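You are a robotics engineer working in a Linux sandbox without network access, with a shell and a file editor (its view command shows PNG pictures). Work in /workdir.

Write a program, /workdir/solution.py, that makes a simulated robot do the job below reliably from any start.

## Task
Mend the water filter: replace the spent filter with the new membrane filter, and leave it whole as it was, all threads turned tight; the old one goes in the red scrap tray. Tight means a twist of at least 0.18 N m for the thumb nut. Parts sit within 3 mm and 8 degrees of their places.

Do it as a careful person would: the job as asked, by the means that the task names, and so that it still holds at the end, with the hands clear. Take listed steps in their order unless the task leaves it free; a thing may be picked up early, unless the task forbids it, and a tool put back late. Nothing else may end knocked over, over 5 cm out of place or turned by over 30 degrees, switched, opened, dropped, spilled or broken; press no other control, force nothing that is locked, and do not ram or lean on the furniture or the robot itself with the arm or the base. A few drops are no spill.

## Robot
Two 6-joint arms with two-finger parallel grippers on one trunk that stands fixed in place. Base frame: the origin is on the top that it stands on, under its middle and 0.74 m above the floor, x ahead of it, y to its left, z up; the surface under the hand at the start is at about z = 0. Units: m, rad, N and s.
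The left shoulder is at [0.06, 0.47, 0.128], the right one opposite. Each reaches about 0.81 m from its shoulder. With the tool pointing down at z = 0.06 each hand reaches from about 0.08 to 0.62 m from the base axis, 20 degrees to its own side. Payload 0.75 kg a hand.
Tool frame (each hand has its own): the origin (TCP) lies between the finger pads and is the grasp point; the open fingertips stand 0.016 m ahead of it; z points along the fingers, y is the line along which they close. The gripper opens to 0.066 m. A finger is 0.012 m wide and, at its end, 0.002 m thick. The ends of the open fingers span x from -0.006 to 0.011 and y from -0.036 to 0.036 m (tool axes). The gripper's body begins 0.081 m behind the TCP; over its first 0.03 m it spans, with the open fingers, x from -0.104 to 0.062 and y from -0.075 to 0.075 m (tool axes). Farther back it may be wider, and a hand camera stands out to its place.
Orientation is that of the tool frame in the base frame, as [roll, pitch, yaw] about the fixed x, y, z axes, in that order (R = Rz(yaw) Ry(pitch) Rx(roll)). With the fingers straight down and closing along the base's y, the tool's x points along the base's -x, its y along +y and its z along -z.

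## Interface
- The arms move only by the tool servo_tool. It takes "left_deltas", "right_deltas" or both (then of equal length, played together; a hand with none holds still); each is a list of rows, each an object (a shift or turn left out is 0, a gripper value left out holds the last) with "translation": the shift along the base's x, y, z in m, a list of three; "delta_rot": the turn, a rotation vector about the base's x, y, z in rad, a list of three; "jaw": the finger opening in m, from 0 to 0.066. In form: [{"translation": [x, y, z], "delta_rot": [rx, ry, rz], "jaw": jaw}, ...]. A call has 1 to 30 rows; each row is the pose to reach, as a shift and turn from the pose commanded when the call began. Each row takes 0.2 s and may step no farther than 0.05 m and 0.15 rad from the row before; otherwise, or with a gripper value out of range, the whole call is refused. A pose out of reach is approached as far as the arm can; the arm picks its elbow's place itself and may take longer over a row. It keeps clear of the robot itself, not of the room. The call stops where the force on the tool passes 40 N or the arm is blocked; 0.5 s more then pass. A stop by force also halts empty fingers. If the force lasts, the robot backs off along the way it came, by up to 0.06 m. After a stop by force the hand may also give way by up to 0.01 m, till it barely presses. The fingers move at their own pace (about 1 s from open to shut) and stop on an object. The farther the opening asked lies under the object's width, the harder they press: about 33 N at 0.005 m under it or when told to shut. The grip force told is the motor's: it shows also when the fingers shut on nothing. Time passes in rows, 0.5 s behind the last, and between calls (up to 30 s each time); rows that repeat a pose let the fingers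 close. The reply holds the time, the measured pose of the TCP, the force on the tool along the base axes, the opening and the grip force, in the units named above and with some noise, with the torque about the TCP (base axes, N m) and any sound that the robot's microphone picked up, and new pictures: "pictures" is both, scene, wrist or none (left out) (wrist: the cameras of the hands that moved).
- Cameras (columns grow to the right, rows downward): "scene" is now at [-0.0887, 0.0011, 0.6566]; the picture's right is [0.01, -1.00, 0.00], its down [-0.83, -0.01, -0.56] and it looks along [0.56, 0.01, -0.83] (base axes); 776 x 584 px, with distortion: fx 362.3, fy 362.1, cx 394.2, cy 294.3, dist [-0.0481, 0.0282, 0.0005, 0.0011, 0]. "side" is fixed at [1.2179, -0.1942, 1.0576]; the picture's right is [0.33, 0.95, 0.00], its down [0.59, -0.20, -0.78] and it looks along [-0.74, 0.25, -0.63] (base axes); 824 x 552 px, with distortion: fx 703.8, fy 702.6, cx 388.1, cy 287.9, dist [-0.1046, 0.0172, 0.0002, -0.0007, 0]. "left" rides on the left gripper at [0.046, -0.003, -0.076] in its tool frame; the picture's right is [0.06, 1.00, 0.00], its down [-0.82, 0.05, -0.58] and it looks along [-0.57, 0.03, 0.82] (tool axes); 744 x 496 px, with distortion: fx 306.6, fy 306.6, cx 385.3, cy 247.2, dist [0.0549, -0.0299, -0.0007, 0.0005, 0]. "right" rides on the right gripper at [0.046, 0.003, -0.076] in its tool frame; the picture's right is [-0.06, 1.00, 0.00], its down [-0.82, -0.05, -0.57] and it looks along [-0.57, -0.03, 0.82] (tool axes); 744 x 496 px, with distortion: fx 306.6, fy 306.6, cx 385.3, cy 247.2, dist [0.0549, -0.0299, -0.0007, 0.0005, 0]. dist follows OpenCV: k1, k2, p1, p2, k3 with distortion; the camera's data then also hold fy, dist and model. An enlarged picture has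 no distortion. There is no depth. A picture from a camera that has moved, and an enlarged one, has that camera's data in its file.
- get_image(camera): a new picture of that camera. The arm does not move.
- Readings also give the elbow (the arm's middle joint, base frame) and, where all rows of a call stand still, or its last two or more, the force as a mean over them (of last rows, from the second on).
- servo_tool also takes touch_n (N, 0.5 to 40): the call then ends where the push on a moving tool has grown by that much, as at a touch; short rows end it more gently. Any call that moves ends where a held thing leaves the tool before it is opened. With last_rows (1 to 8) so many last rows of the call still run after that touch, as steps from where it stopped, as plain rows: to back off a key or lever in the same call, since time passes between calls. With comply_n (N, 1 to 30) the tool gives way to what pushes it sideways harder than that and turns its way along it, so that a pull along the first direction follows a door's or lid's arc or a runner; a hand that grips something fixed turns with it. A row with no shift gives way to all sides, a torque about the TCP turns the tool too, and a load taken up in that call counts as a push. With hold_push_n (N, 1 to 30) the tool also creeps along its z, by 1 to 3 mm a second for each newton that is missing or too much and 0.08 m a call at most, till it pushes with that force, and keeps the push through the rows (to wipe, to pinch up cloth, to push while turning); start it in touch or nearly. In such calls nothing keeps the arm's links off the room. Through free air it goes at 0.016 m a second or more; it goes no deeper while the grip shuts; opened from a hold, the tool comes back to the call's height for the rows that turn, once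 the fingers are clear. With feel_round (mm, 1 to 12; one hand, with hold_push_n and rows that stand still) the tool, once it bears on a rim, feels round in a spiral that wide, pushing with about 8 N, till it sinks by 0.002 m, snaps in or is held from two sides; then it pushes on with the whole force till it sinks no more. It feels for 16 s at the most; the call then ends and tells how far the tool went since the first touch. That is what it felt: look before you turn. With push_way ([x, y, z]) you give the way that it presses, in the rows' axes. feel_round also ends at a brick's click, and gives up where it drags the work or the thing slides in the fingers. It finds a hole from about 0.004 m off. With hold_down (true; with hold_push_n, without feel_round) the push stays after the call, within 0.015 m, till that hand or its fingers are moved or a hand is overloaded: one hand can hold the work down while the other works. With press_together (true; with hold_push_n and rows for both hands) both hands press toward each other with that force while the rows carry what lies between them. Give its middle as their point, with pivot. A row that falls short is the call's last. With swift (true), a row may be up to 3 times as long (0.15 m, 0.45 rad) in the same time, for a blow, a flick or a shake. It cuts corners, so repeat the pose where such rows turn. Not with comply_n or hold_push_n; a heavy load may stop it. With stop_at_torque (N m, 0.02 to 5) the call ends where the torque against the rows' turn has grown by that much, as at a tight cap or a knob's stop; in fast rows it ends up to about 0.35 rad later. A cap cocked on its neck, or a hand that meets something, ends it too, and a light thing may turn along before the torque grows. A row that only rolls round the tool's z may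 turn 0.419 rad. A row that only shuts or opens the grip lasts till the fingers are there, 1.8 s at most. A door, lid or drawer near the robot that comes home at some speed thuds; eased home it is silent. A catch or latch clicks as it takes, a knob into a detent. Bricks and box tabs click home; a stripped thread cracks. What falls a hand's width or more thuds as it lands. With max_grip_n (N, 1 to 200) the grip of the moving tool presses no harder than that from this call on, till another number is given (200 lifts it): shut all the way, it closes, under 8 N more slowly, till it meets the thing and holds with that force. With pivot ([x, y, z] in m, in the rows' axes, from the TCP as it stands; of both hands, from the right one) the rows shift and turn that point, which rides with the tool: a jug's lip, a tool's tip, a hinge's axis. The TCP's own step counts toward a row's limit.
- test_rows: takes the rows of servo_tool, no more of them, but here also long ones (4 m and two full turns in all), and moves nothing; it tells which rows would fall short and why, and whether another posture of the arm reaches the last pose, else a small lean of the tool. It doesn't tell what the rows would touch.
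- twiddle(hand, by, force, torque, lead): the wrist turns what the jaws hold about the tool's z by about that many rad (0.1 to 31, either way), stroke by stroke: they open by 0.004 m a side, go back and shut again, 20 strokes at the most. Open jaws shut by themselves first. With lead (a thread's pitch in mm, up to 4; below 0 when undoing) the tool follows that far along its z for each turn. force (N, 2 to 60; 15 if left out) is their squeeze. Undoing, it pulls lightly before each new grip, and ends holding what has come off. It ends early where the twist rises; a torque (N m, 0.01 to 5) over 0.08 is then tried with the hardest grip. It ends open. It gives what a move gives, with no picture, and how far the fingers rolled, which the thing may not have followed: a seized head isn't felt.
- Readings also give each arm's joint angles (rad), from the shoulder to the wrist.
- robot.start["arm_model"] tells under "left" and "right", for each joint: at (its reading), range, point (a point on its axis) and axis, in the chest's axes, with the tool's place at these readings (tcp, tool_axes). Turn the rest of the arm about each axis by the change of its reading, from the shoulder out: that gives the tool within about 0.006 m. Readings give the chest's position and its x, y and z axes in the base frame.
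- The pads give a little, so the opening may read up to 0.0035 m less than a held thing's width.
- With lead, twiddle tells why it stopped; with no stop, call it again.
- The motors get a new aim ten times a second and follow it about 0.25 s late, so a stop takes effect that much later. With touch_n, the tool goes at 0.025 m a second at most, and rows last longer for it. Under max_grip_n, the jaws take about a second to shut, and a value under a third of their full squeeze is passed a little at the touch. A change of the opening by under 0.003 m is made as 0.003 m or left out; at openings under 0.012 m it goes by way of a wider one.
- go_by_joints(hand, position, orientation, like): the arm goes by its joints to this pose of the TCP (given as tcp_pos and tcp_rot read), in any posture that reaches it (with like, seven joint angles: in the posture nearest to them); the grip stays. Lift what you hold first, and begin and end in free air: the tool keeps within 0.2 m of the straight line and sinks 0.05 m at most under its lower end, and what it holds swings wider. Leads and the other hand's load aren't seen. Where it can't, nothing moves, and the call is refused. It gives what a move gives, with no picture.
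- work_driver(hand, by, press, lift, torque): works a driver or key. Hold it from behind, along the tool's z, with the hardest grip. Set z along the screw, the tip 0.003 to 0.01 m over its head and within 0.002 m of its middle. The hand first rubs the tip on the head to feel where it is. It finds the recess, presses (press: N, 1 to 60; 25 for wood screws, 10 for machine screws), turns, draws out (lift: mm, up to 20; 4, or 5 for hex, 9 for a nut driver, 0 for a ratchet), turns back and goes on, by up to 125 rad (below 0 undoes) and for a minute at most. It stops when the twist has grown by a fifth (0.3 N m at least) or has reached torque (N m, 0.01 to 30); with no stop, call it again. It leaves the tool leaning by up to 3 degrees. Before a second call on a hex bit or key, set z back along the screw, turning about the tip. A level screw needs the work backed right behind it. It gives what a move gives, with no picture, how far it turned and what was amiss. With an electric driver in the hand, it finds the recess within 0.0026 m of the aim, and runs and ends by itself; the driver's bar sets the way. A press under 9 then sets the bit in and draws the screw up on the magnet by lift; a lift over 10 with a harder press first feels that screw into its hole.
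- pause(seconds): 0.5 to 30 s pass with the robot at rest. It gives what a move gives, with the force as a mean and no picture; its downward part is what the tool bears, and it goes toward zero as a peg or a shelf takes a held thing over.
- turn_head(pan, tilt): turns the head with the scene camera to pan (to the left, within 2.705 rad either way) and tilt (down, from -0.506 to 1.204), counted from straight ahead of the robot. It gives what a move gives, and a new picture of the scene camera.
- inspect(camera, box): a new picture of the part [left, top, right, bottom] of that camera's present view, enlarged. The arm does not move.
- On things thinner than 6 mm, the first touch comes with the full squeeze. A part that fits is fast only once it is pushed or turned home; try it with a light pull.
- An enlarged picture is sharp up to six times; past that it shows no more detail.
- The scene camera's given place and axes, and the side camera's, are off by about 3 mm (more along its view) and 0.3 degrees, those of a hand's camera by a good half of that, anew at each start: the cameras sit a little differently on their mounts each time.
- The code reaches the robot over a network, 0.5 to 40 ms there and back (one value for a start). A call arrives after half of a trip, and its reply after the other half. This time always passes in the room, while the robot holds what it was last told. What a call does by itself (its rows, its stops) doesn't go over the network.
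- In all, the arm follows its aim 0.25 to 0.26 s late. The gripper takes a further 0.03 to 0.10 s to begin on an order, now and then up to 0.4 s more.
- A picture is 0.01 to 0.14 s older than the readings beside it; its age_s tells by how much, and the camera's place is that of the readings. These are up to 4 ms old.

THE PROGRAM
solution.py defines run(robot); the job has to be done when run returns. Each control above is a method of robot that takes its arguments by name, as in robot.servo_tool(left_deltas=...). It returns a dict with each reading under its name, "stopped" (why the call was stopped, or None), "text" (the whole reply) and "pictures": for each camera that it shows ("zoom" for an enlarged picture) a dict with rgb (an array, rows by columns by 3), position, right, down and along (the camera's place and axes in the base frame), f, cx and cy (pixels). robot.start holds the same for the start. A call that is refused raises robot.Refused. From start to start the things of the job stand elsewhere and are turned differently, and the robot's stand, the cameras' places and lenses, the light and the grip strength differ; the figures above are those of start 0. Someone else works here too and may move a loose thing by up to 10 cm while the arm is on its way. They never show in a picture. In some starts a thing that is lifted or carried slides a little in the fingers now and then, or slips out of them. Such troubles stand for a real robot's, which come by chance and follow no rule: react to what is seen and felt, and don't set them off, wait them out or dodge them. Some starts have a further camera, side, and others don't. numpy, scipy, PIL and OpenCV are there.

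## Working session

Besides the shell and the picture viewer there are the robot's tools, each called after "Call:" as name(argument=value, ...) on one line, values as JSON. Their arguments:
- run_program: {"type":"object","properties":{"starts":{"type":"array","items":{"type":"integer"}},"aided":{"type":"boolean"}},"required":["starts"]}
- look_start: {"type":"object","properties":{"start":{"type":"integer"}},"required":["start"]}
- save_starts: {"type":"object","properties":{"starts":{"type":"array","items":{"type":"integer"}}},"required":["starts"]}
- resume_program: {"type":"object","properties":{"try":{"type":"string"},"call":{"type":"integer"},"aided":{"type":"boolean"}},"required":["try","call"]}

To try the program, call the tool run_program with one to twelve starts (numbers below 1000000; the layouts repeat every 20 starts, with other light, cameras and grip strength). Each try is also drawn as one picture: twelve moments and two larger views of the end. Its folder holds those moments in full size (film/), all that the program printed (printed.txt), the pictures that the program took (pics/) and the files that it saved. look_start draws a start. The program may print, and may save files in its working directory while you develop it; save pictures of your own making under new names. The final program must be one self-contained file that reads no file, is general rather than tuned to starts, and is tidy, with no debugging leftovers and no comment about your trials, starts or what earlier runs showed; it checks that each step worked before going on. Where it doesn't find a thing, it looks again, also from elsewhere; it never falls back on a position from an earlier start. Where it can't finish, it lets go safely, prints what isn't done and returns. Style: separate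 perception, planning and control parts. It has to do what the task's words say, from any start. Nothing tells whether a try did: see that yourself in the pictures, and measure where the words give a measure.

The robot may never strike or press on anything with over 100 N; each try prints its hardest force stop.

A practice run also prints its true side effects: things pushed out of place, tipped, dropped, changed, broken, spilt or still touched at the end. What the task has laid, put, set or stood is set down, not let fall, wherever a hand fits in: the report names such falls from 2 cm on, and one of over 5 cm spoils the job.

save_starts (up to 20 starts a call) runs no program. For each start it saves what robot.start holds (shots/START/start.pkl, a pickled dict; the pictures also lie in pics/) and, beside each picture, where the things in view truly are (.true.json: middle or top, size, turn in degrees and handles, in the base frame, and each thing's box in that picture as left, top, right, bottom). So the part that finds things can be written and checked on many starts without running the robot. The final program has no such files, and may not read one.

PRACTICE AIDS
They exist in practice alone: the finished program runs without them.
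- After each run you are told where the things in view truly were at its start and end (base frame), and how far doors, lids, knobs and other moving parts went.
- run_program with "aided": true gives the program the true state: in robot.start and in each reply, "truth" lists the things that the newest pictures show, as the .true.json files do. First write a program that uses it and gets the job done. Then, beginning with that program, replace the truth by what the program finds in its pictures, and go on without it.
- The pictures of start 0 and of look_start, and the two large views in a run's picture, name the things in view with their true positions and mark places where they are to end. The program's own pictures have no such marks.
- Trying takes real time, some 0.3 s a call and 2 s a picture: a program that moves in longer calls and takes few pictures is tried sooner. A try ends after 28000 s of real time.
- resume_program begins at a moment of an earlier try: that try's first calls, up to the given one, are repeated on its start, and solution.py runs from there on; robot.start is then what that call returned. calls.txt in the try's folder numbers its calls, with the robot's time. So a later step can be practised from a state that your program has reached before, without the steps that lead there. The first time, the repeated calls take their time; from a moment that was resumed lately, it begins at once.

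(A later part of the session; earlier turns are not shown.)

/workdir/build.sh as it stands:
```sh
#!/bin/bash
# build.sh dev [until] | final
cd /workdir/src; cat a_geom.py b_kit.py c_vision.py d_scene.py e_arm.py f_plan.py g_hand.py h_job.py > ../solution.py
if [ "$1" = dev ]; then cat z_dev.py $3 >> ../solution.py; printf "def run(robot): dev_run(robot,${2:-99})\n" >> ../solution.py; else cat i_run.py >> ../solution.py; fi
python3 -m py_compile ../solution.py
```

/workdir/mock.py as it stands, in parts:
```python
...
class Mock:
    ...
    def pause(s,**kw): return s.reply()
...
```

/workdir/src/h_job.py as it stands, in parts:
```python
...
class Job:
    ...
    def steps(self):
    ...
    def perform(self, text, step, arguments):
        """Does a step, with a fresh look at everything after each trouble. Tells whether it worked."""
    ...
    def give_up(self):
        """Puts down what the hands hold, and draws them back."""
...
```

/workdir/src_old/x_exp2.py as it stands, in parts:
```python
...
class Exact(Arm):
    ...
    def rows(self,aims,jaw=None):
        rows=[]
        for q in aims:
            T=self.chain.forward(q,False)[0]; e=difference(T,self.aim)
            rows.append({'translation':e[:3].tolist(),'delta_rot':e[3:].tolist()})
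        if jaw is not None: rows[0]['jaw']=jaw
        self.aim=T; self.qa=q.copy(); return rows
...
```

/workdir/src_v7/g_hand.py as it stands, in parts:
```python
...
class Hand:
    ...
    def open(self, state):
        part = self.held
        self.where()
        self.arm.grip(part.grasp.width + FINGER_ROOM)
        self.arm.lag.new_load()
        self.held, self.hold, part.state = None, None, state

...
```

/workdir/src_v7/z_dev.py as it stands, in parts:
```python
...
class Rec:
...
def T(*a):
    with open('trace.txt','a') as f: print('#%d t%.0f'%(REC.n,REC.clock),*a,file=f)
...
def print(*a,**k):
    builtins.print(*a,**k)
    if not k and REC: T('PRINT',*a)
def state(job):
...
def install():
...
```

```bash
cd /workdir && ls runs | sed 's/_.*//' | uniq -c | tr '\n' ';'; echo; grep -H "PRINT While" runs/01*/trace.txt | sed 's/runs.//; s/.trace.txt:/ /; s/PRINT While trying to//' | cut -c1-170; cat src/x_exp.py; cat mc.py
```

```text
      1 002;      1 003;      3 004;      3 005;      4 006;      4 007;      8 008;     12 009;      5 010;     12 011;     12 012;      1 013;     12 014;     12 018;
010_start1000 #31 t39  fit: the right hand has no free way to [ 0.185 -0.206  0.096].
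010_start1000 #37 t53  fit: the right pipe link is not seen in its place.
010_start1002 #33 t42  fit: the right pipe link is not seen in its place.
010_start2006 #34 t40  fit: the right pipe link is not seen in its place.
010_start3006 #56 t79  stand: the new filter is not seen in its place.
010_start3006 #61 t84  stand: the right hand has no free way to [ 0.436 -0.391  0.062].
010_start3006 #62 t84  stand: the right hand has no free way to [ 0.436 -0.391  0.062].
010_start3006 #63 t84  stand: the right hand has no free way to [ 0.436 -0.391  0.062].
010_start3006 #64 t84  stand: the right hand has no free way to [ 0.436 -0.391  0.062].
010_start3006 #65 t84  stand: the right hand has no free way to [ 0.436 -0.391  0.062].
011_start40 #307 t426  put the new filter in: the right arm was stopped in row 6 (right hand): the held thing left the tool; the commanded pose is now the measured one.
011_start40 #390 t521  put the clamp bar back: the right hand cannot reach [ 0.318 -0.003  0.198].
011_start40 #396 t532  put the clamp bar back: the right arm was stopped in row 3 (right hand): the force on the tool passed its limit at 40 N (the readings are from afte
011_start40 #399 t535  put the clamp bar back: the right arm was stopped in row 3 (right hand): the force on the tool passed its limit at 40 N (the readings are from afte
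011_start40 #403 t539  put the clamp bar back: the right arm was stopped in row 4 (right hand): the force on the tool passed its limit at 40 N (the readings are from afte
011_start40 #506 t650  put the right thumb nut on: the right thumb nut is not seen in its place.
011_start40 #869 t1093  recheck: the right arm was stopped in row 4 (right hand): the held thing left the tool; the commanded pose is now the measured one.
011_start44 #43 t60  pull the left pipe link off: the left pipe link is not seen in its place.
011_start44 #51 t78  pull the left pipe link off: the left pipe link is not seen in its place.
011_start44 #59 t94  pull the left pipe link off: the left pipe link is not seen in its place.
011_start44 #67 t112  pull the left pipe link off: the left pipe link is not seen in its place.
011_start44 #197 t295  unscrew the right thumb nut: the right thumb nut is not seen in its place.
011_start44 #320 t463  put the spent filter in the scrap tray: the spent filter is not seen in its place.
011_start44 #333 t499  put the spent filter in the scrap tray: the spent filter is not seen in its place.
011_start44 #346 t536  put the spent filter in the scrap tray: the spent filter is not seen in its place.
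011_start44 #359 t573  put the spent filter in the scrap tray: the spent filter is not seen in its place.
011_start44 #372 t610  put the spent filter in the scrap tray: the spent filter is not seen in its place.
011_start44 #385 t646  put the spent filter in the scrap tray: the spent filter is not seen in its place.
011_start47 #643 t863  recheck: the right arm was stopped in row 5 (right hand): the held thing left the tool; the commanded pose is now the measured one.
011_start47 #665 t894  recheck: the right thumb nut is not in the fingers.
011_start47 #666 t896  recheck: the right arm was stopped in row 3 (right hand): the held thing left the tool; the commanded pose is now the measured one.
011_start47 #687 t925  recheck: the right thumb nut is not in the fingers.
011_start47 #688 t926  recheck: the right arm was stopped in row 1 (right hand): the held thing left the tool; the commanded pose is now the measured one.
011_start47 #710 t956  recheck: the right thumb nut is not in the fingers.
011_start47 #712 t959  push the left pipe link on: the right arm was stopped in row 4 (right hand): the held thing left the tool; the commanded pose is now the measured o
011_start48 #561 t728  put the left thumb nut on: the left thumb nut is not seen in its place.
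012_start52 #692 t988  push the left pipe link on: the left arm was stopped in row 3 (left hand): the force on the tool passed its limit at 40 N (the readings are from af
012_start53 #619 t878  screw the left thumb nut tight: the left arm was stopped in row 3 (left hand): the held thing left the tool; the commanded pose is now the measured
012_start56 #303 t457  put the new filter in: the right arm was stopped in row 6 (right hand): the held thing left the tool; the commanded pose is now the measured one.
012_start56 #354 t534  put the clamp bar back: the right arm was stopped in row 6 (right hand): the held thing left the tool; the commanded pose is now the measured one.
012_start56 #363 t544  put the clamp bar back: neither hand has a grip on the clamp bar.
012_start56 #364 t544  put the clamp bar back: neither hand has a grip on the clamp bar.
012_start56 #365 t544  put the clamp bar back: neither hand has a grip on the clamp bar.
012_start56 #366 t544  put the clamp bar back: neither hand has a grip on the clamp bar.
012_start56 #367 t544  put the clamp bar back: neither hand has a grip on the clamp bar.
012_start77 #653 t911  push the left pipe link on: the left pipe link is not seen in its place.
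012_start77 #667 t969  push the left pipe link on: the left pipe link is nowhere to be seen.
012_start77 #679 t1028  push the left pipe link on: the left pipe link is nowhere to be seen.
012_start77 #691 t1084  push the left pipe link on: the left pipe link is nowhere to be seen.
012_start77 #703 t1146  push the left pipe link on: the left pipe link is nowhere to be seen.
012_start77 #715 t1207  push the left pipe link on: the left pipe link is nowhere to be seen.
013_start56 #18 t574  bar: the right hand has no grip on the clamp bar.
014_start51 #522 t741  put the left thumb nut on: the left thumb nut is not seen in its place.
014_start61 #692 t950  push the right pipe link on: the right pipe link is not seen in its place.
014_start65 #379 t542  put the clamp bar back: the clamp bar has swung in the fingers.
014_start65 #408 t591  put the clamp bar back: the right arm was stopped in row 5 (right hand): the held thing left the tool; the commanded pose is now the measured one.
014_start65 #425 t618  put the clamp bar back: the right arm was stopped in row 6 (right hand): the held thing left the tool; the commanded pose is now the measured one.
014_start65 #811 t1121  push the right pipe link on: the right pipe link is not seen in its place.
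014_start65 #821 t1144  push the right pipe link on: the right arm was stopped in row 5 (right hand): the force on the tool passed its limit at 43 N (the readings are fro
014_start65 #831 t1160  push the right pipe link on: the right arm was stopped in row 5 (right hand): the force on the tool passed its limit at 45 N (the readings are fro
014_start65 #841 t1177  push the right pipe link on: the right arm was stopped in row 5 (right hand): the force on the tool passed its limit at 42 N (the readings are fro
014_start65 #851 t1193  push the right pipe link on: the right arm was stopped in row 5 (right hand): the force on the tool passed its limit at 43 N (the readings are fro
014_start65 #861 t1210  push the right pipe link on: the right arm was stopped in row 5 (right hand): the force on the tool passed its limit at 44 N (the readings are fro
014_start66 #257 t381  lift the clamp bar off: the right arm was stopped in row 6 (right hand): the held thing left the tool; the commanded pose is now the measured one.
014_start66 #374 t536  put the clamp bar back: the right arm was stopped in row 6 (right hand): the held thing left the tool; the commanded pose is now the measured one.
014_start66 #434 t607  put the clamp bar back: the clamp bar does not go home.
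014_start69 #59 t114  pull the left pipe link off: the left pipe link is not seen in its place.
014_start69 #67 t138  pull the left pipe link off: the left pipe link is not seen in its place.
014_start69 #75 t161  pull the left pipe link off: the left pipe link is not seen in its place.
014_start69 #85 t186  pull the left pipe link off: the left pipe link is not seen in its place.
014_start69 #328 t582  put the spent filter in the scrap tray: the scrap tray is not seen in its place.
014_start69 #338 t596  put the spent filter in the scrap tray: the scrap tray is not seen in its place.
014_start69 #358 t626  put the spent filter in the scrap tray: the spent filter is not seen in its place.
014_start69 #372 t675  put the spent filter in the scrap tray: the spent filter is nowhere to be seen.
014_start69 #387 t726  put the spent filter in the scrap tray: the spent filter is not seen in its place.
014_start69 #404 t785  put the spent filter in the scrap tray: the spent filter is not seen in its place.
014_start70 #603 t822  put the left thumb nut on: the left thumb nut does not go in.
014_start70 #613 t834  screw the left thumb nut tight: the left thumb nut is not seen in its place.
014_start70 #759 t1032  push the right pipe link on: the right pipe link is not seen in its place.
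018_start78 #518 t760  put the left thumb nut on: the left thumb nut is not seen in its place.
018_start82 #657 t927  push the left pipe link on: the left pipe link is not seen in its place.
018_start84 #253 t392  lift the clamp bar off: the right arm was stopped in row 6 (right hand): the held thing left the tool; the commanded pose is now the measured one.
018_start84 #339 t543  put the clamp bar back: the right hand has no grip on the clamp bar.
018_start84 #354 t593  put the clamp bar back: the right hand has no grip on the clamp bar.
018_start84 #434 t718  put the clamp bar back: the clamp bar has swung in the fingers.
018_start84 #489 t799  put the clamp bar back: the clamp bar does not go home.
018_start84 #575 t914  put the clamp bar back: the clamp bar has swung in the fingers.
018_start84 #584 t937  put the clamp bar back: the right arm was stopped in row 13 (right hand): the force on the tool passed its limit at 40 N (the readings are from aft
018_start85 #693 t949  push the right pipe link on: the right pipe link is not seen in its place.
018_start88 #534 t764  put the left thumb nut on: the left thumb nut is not seen in its place.
_dev_run=dev_run
def dev_run(robot,until=99):
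    global REC,JOB
    number=int(os.getcwd().split('start')[-1].split('_')[0])
    if number!=56: return _dev_run(robot,until)
    REC=Rec(robot); install(); now=REC.start
    REC.start=pickle.load(open(f'/workdir/ck/{number}.start','rb')); JOB=job=Job(REC); S=job.scene
    restore(job,pickle.load(open('/workdir/ck/56_012_8.ck','rb'))['state'])
    for h in job.hands.values(): h.arm.read(now); h.arm.anchor()
    S.bar.state=LOST; job.recover(False)
    ok=job.perform('bar',job.fit_bar,()); print('RESULT',ok); job.clear_hands()
"""Monte Carlo of the planner on moved things."""
import sys,pickle,glob,numpy as np
G={'__name__':'sol'}; exec(compile(open('/workdir/solution.py').read(),'solution.py','exec'),G); globals().update({k:v for k,v in G.items() if not k.startswith('__')})
class F0:
    Refused=Exception
    def __init__(s,start): s.start=start
def job_at(number,run,step):
    job=Job(F0(pickle.load(open(f'/workdir/ck/{number}.start','rb'))))
    restore(job,pickle.load(open(f'/workdir/ck/{number}_{run}_{step}.ck','rb'))['state'])
    for h in job.hands.values(): h.arm.joints=h.arm.chain.posture(h.home)
    return job
def cases(job):
    S=job.scene
    return {7:(S.fresh,'right',0.0,S.seat_of(S.fresh)),8:(S.bar,'right',np.pi/2,S.seat_of(S.bar)),
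      9:(S.nuts['right'],'right',0.,job.on_stud('right',THREAD_Z)),11:(S.nuts['left'],'left',0.,job.on_stud('left',THREAD_Z)),
      13:(S.links['left'],'left',-np.pi/2,S.seat_of(S.links['left'])),14:(S.links['right'],'right',np.pi/2,S.seat_of(S.links['right']))}
def reach(h,part,grip):
    goal=drawn_back(part.place@grip,HOVER)
    h.planner.route(goal,h.load(part.grasp.width+FINGER_ROOM))
def plan(job,part,side,heading,place):
    h=job.hands[side]; S=job.scene
    g=h.planner.grip(part,[part.place,place],heading) if part.stands else None
    try:
        if g is not None: reach(h,part,g); return 'direct'
        for h2 in job.hands_near(part.centre):
            g=h2.planner.grip(part,[part.place],h2.planner.outward_heading(part.centre),awkward=True)
            if g is not None:
                reach(h2,part,g); old=part.place; part.state=HELD
                try:
                    part.place=h2.planner.parking(part,g,[S.spent.stand_in(S.tray.place)]+job.bar_room*(part is not S.bar)); part.state=LOOSE
                    return 'aside' if h.planner.grip(part,[part.place,place],heading) is not None else 'aside-useless'
                finally: part.place=old; part.state=LOOSE
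        return 'no grip'
    except Trouble as t: return str(t)[:40]
if __name__=='__main__':
    rng=np.random.default_rng(0); import collections
    for step in map(int,sys.argv[1].split(',')):
        tally=collections.Counter(); bad=[]
        for number in (53,54,64,68):
            job=job_at(number,'012',step); S=job.scene; part,side,heading,place=cases(job)[step]; p0=part.place; n=0
            while n<int(sys.argv[2]):
                a=rng.uniform(0,2*np.pi); d=rng.uniform(.04,.1)
                part.place=upright(p0[:3,3]+d*np.array([np.cos(a),np.sin(a),0]),yaw_of(p0)+rng.uniform(-30,30)*DEG*(rng.random()<.6))
                pts=apply(part.place,part.points); m=S.mat_margin(pts); part.place[2,3]=MAT_TOP*(m.max()>0); pts=apply(part.place,part.points)
                if m.max()>0 and S.mat_margin(part.centre)<0.003: continue
                if min(b.distance(pts+EZ*.002).min() for b in S.bodies([part,S.board])+[S.ring()]+keep_outs(S))<0.004: continue
                n+=1; r=plan(job,part,side,heading,place); tally[r]+=1
                if r not in('direct','aside'): bad.append((number,r,((part.centre-S.rack.place[:3,3])[:2]*1e3).round().tolist(),round(yaw_of(part.place)/DEG)))
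        print(step,part.name,dict(tally)); [print('   ',b) for b in bad[:14]]; sys.stdout.flush()
```

```bash
cd /workdir && for r in 011_start40 012_start56 014_start65 014_start66; do echo == $r; grep -B2 -A9 "left the tool.*thud\|left the tool.*None" runs/$r/trace.txt | grep -v "PRINT\|grip (\|wind\|settle" | cut -c1-150 | head -n 24; done
```

```text
== 011_start40
#307 t426      !! servo_tool stopped in row 6 (right hand): the held thing left the tool; the commanded pose is now the measured one None
#310 t429 r move [-7.7 -260.0 243.9] miss [1.0 -0.2 1.8][0.4 -0.4 -0.1]
#312 t432 r go [-79.6 -363.3 298.8] miss [1.3 -0.6 1.2][0.3 -0.4 0.1] q [ 0.57 -0.47  1.79 -0.07  1.81  0.52] lean 0
#315 t432    find True loose new filter:-
#315 t432    label +-0 new filter:-
#315 t432    recovered
#316 t441 r go [-16.9 -298.7 219.7] miss [-1.1 -0.2 -1.7][-0.2 0.2 0.3] q [ 0.64 -0.22  1.84 -0.07  1.49 -0.78] lean 0
--
#869 t1093      !! servo_tool stopped in row 4 (right hand): the held thing left the tool; the commanded pose is now the measured one None
#872 t1096 r move [15.0 -167.5 222.6] miss [0.4 0.5 1.6][0.5 -0.1 -0.0]
#874 t1103 r go [-79.2 -363.8 299.7] miss [0.4 -0.5 0.3][0.2 -0.0 -0.3] q [ 0.56 -0.47  1.78 -0.07  1.81  0.5 ] lean 0
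#877 t1103    find True fitted right thumb nut:-
#877 t1103    recovered
#878 t1109 r go [0.0 -149.2 223.9] miss [-0.2 -1.1 -1.6][-0.4 0.3 0.3] q [ 0.92  0.16  1.38 -0.07  1.57  0.88] lean 1
#879 t1109 r look True 0.85/667 corr [0.0 0.5 -0.2][0.1 0.1 0.0] | right thumb nut err[0.1 -1.2 -0.5] z157.0 tilt 0.0/0 0.86/49;
== 012_start56
#303 t457      !! servo_tool stopped in row 6 (right hand): the held thing left the tool; the commanded pose is now the measured one None
#307 t461 r move [30.0 -219.4 241.6] miss [0.5 0.2 2.2][0.1 -0.3 0.0]
#309 t465 r go [-78.4 -364.6 300.3] miss [-1.0 1.1 -0.3][-0.1 -0.1 -0.2] q [ 0.47 -0.46  1.77  0.05  1.85  0.48] lean 0
#312 t465    find True loose new filter:-
#312 t465    label +-0 new filter:-
#312 t465    recovered
#314 t478 r go [60.3 -244.3 218.4] miss [-0.5 -1.0 -0.4][-0.0 0.4 0.0] q [ 0.58  0.1   1.48  0.04  1.58 -1.93] lean 0
--
#352 t530 r move [-118.9 -28.7 76.5] miss [-0.5 -1.2 3.7][0.5 -0.1 0.3]
#353 t530 r look True 0.86/257 corr [-0.0 -0.0 -0.2][-0.0 -0.0 -0.0] | clamp bar err[0.0 0.1 -0.0] z58.4 tilt 0.8/1 yaw -0.3/0 0.98/411; hold [0.0 0.1
#354 t534      !! servo_tool stopped in row 6 (right hand): the held thing left the tool; the commanded pose is now the measured one thud
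#358 t538 r move [-78.6 -5.6 238.4] miss [0.5 1.8 5.0][0.4 -0.2 0.2]
#360 t544 r go [-79.4 -364.2 300.7] miss [-0.1 1.0 -0.7][-0.1 0.0 -0.1] q [ 0.47 -0.47  1.77  0.05  1.85  0.48] lean 0
#363 t544    find True loose clamp bar:-
#363 t544    recovered
#364 t544    recovered
== 014_start65
#406 t588 r move [-120.9 -29.9 76.1] miss [0.0 0.8 4.1][0.4 0.1 0.1]
#407 t588 r look True 0.78/224 corr [0.1 -0.1 0.1][0.1 -0.0 -0.0] | clamp bar err[-0.3 -0.9 -0.2] z58.2 tilt 0.3/0 yaw 0.1/0 0.95/394; hold [-0.1 -0.0
#408 t591      !! servo_tool stopped in row 5 (right hand): the held thing left the tool; the commanded pose is now the measured one None
#412 t596 r move [-88.9 -8.6 212.0] miss [1.2 0.2 5.6][0.3 0.0 -0.2]
#414 t602 r go [-81.8 -362.2 299.5] miss [-0.2 -0.4 0.5][0.2 -0.1 0.1] q [ 0.53 -0.49  1.8   0.01  1.81  0.56] lean 0
#417 t602    find True loose clamp bar:-
#417 t602    recovered
#418 t609 r go [-108.3 -21.5 74.5] miss [-0.6 -1.3 -2.7][-0.4 0.1 0.2] q [ 1.23  0.34  1.64  0.08  0.96 -0.34] lean 10
#419 t609 r look True 0.92/700 corr [-0.4 0.1 0.2][-0.0 0.1 0.1] | clamp bar err[-0.3 -0.9 -0.5] z9.0 tilt 0.0/0 yaw -0.1/0 1.00/371;
--
#425 t618      !! servo_tool stopped in row 6 (right hand): the held thing left the tool; the commanded pose is now the measured one None
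#429 t622 r move [-110.2 -25.2 117.8] miss [0.7 1.0 2.8][0.3 -0.3 -0.1]
#431 t628 r go [-81.3 -363.4 300.0] miss [-0.4 0.5 -0.0][0.2 0.0 0.1] q [ 0.52 -0.49  1.79  0.01  1.81  0.56] lean 0
#434 t628    find True loose clamp bar:-
#434 t628    recovered
#435 t637 r go [-108.8 -22.4 71.6] miss [-0.0 -1.2 0.2][-0.0 -0.0 -0.2] q [ 1.23  0.35  1.64  0.08  0.96 -0.35] lean 10
#436 t637 r look True 0.91/709 corr [-0.4 0.0 0.4][0.0 0.1 0.1] | clamp bar err[-0.1 -0.6 -0.5] z9.0 tilt 0.0/0 yaw 0.0/0 1.00/387;
== 014_start66
#255 t377 r move [-1.1 1.1 175.7] miss [-0.1 0.3 4.4][0.3 0.0 -0.1]
#256 t379 r move [-1.7 0.4 193.1] miss [0.6 1.1 4.6][0.5 -0.2 0.0]
#257 t381      !! servo_tool stopped in row 6 (right hand): the held thing left the tool; the commanded pose is now the measured one None
#261 t385 r move [-1.3 1.7 253.6] miss [0.0 -0.0 6.9][0.7 -0.4 0.0]
#263 t391 r go [-76.5 -369.4 298.5] miss [1.4 0.2 1.5][0.3 -0.4 -0.1] q [ 0.51 -0.46  1.78 -0.04  1.85  0.49] lean 0
#266 t391    find True fitted clamp bar:-
#266 t391    recovered
#267 t400 r go [1.7 0.7 211.5] miss [-1.3 -0.1 -1.4][-0.2 0.0 0.0] q [ 1.04  0.58  0.78  0.05  1.64 -0.55] lean 10
#268 t400 r look True 0.92/626 corr [-0.6 0.0 -0.2][0.0 0.1 -0.1] | clamp bar err[0.2 0.3 -0.4] z148.0 tilt 0.0/0 yaw 1.1/1 0.93/183;
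--
#374 t536      !! servo_tool stopped in row 6 (right hand): the held thing left the tool; the commanded pose is now the measured one None
#378 t540 r move [-119.1 -32.8 119.1] miss [1.5 0.5 2.1][0.2 -0.3 0.1]
#380 t546 r go [-75.1 -369.1 301.9] miss [0.1 -0.1 -1.9][-0.3 0.1 -0.1] q [ 0.51 -0.46  1.77 -0.04  1.85  0.48] lean 0
#383 t546    find True loose clamp bar:-
#383 t546    recovered
#384 t555 r go [-119.9 -33.0 72.0] miss [1.6 -1.3 -0.2][-0.3 0.0 0.0] q [ 1.24  0.32  1.68  0.03  0.99 -0.39] lean 10
#385 t555 r look True 0.92/722 corr [-0.2 -0.5 -0.2][-0.0 -0.1 -0.1] | clamp bar err[0.2 -1.0 -0.5] z9.0 tilt 0.0/0 yaw 0.4/0 0.98/379;
```

```bash
cd /workdir && cat > src/x_exp.py <<'E'
DROPS={0:[('new filter',7,9),('clamp bar',5,5)],1:[('spent filter',6,7),('clamp bar',9,6)],2:[('right pipe link',1,6),('new filter',7,11)],3:[('left pipe link',2,6),('spent filter',6,10),('clamp bar',5,6)],
       4:[('new filter',7,7),('right pipe link',15,6)],5:[('spent filter',6,5),('left pipe link',14,6),('left thumb nut',3,6)]}
PLAN=[]; STEP=[0]
_ga=Rec.__getattr__
def _servo(s,**kw):
    k=s.__dict__.pop('drop',None)
    key=[x for x in kw if x.endswith('deltas')][0]
    if k is None or len(kw[key])<5: return _ga(s,'servo_tool')(**kw)
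    k=min(k,len(kw[key])-3); rows=[dict(r) for r in kw[key][:k+2]]; rows[k-1]['jaw']=min(0.066,s.last[key[:-6]+'grip_width']+0.02)
    r=dict(_ga(s,'servo_tool')(**{key:rows})); r['stopped']='stopped (test drop in row %d of %d)'%(k,len(kw[key])); T('   !! TEST DROP'); return r
Rec.servo_tool=_servo
_carry=Hand.carry
def carry(h,place):
    for d in list(PLAN):
        if d[0]==h.held.name and d[1]==STEP[0]: PLAN.remove(d); REC.drop=d[2]; break
    _carry(h,place)
Hand.carry=carry
def dev_run(robot,until=99):
    global REC,JOB
    REC=Rec(robot); install()
    number=int(os.getcwd().split('start')[-1].split('_')[0]); PLAN[:]=DROPS[number%6]
    pickle.dump(dict(robot.start),open(f'/workdir/ck/{number}.start','wb')); JOB=Job(REC)
    for k,(text,step,args) in enumerate(JOB.steps()):
        if k in (10,11,13) or (k==12 and number%6!=5): continue
        STEP[0]=k; T('=====',k,text)
        try: ok=JOB.perform(text,step,args)
        except Exception as e:
            T(traceback.format_exc()); print('CRASH',k,text,repr(e)); break
        if not ok:
            print('FAILED',k,text); JOB.give_up()
            if k not in (6,12,14): break
        r=REC.pause(seconds=0.5)
        pickle.dump(dict(step=k+1,n=REC.n,clock=r['clock'],at=np.r_[r['left_tcp_pos'],r['right_tcp_pos']],state=state(JOB)),open(f'/workdir/ck/{number}_{os.path.basename(os.getcwd())[:3]}_{k+1}.ck','wb'))
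    print('calls',REC.n,'clock',REC.clock,'real %.0f'%(time.time()-REC.t0))
E
./build.sh dev 99 x_exp.py && export OMP_NUM_THREADS=1 && timeout 300 python3 mock.py 1 2>&1 | tail -n 12 | cut -c1-160
```

```text
CRASH 6 put the spent filter in the scrap tray KeyError('left_grip_width')
calls 279 clock 396.6999999999915 real 16
1 pictures 58 min elbow 0.63 leans ['5', '5', '10']
```

```bash
cd /workdir && sed -i "s/s.last\[key\[:-6\]+'grip_width'\]/JOB.hands[key[:-7]].arm.width/" src/x_exp.py && ./build.sh dev 99 x_exp.py && export OMP_NUM_THREADS=1 && timeout 400 python3 mock.py 1 2>&1 | tail -n 12 | cut -c1-160
```

```text
While trying to put the spent filter in the scrap tray: the left arm was stopped (test drop in row 7 of 26).
While trying to put the clamp bar back: the right arm was stopped (test drop in row 6 of 15).
While trying to put the clamp bar back: the rack is not seen.
While trying to put the clamp bar back: the rack is not seen.
While trying to put the clamp bar back: the rack is not seen.
While trying to put the clamp bar back: the rack is not seen.
While trying to put the clamp bar back: the rack is not seen.
FAILED 9 put the clamp bar back
calls 425 clock 581.7999999999962 real 58
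1 pictures 98 min elbow 0.63 leans ['5', '5', '10', '11', '5', '5']
```

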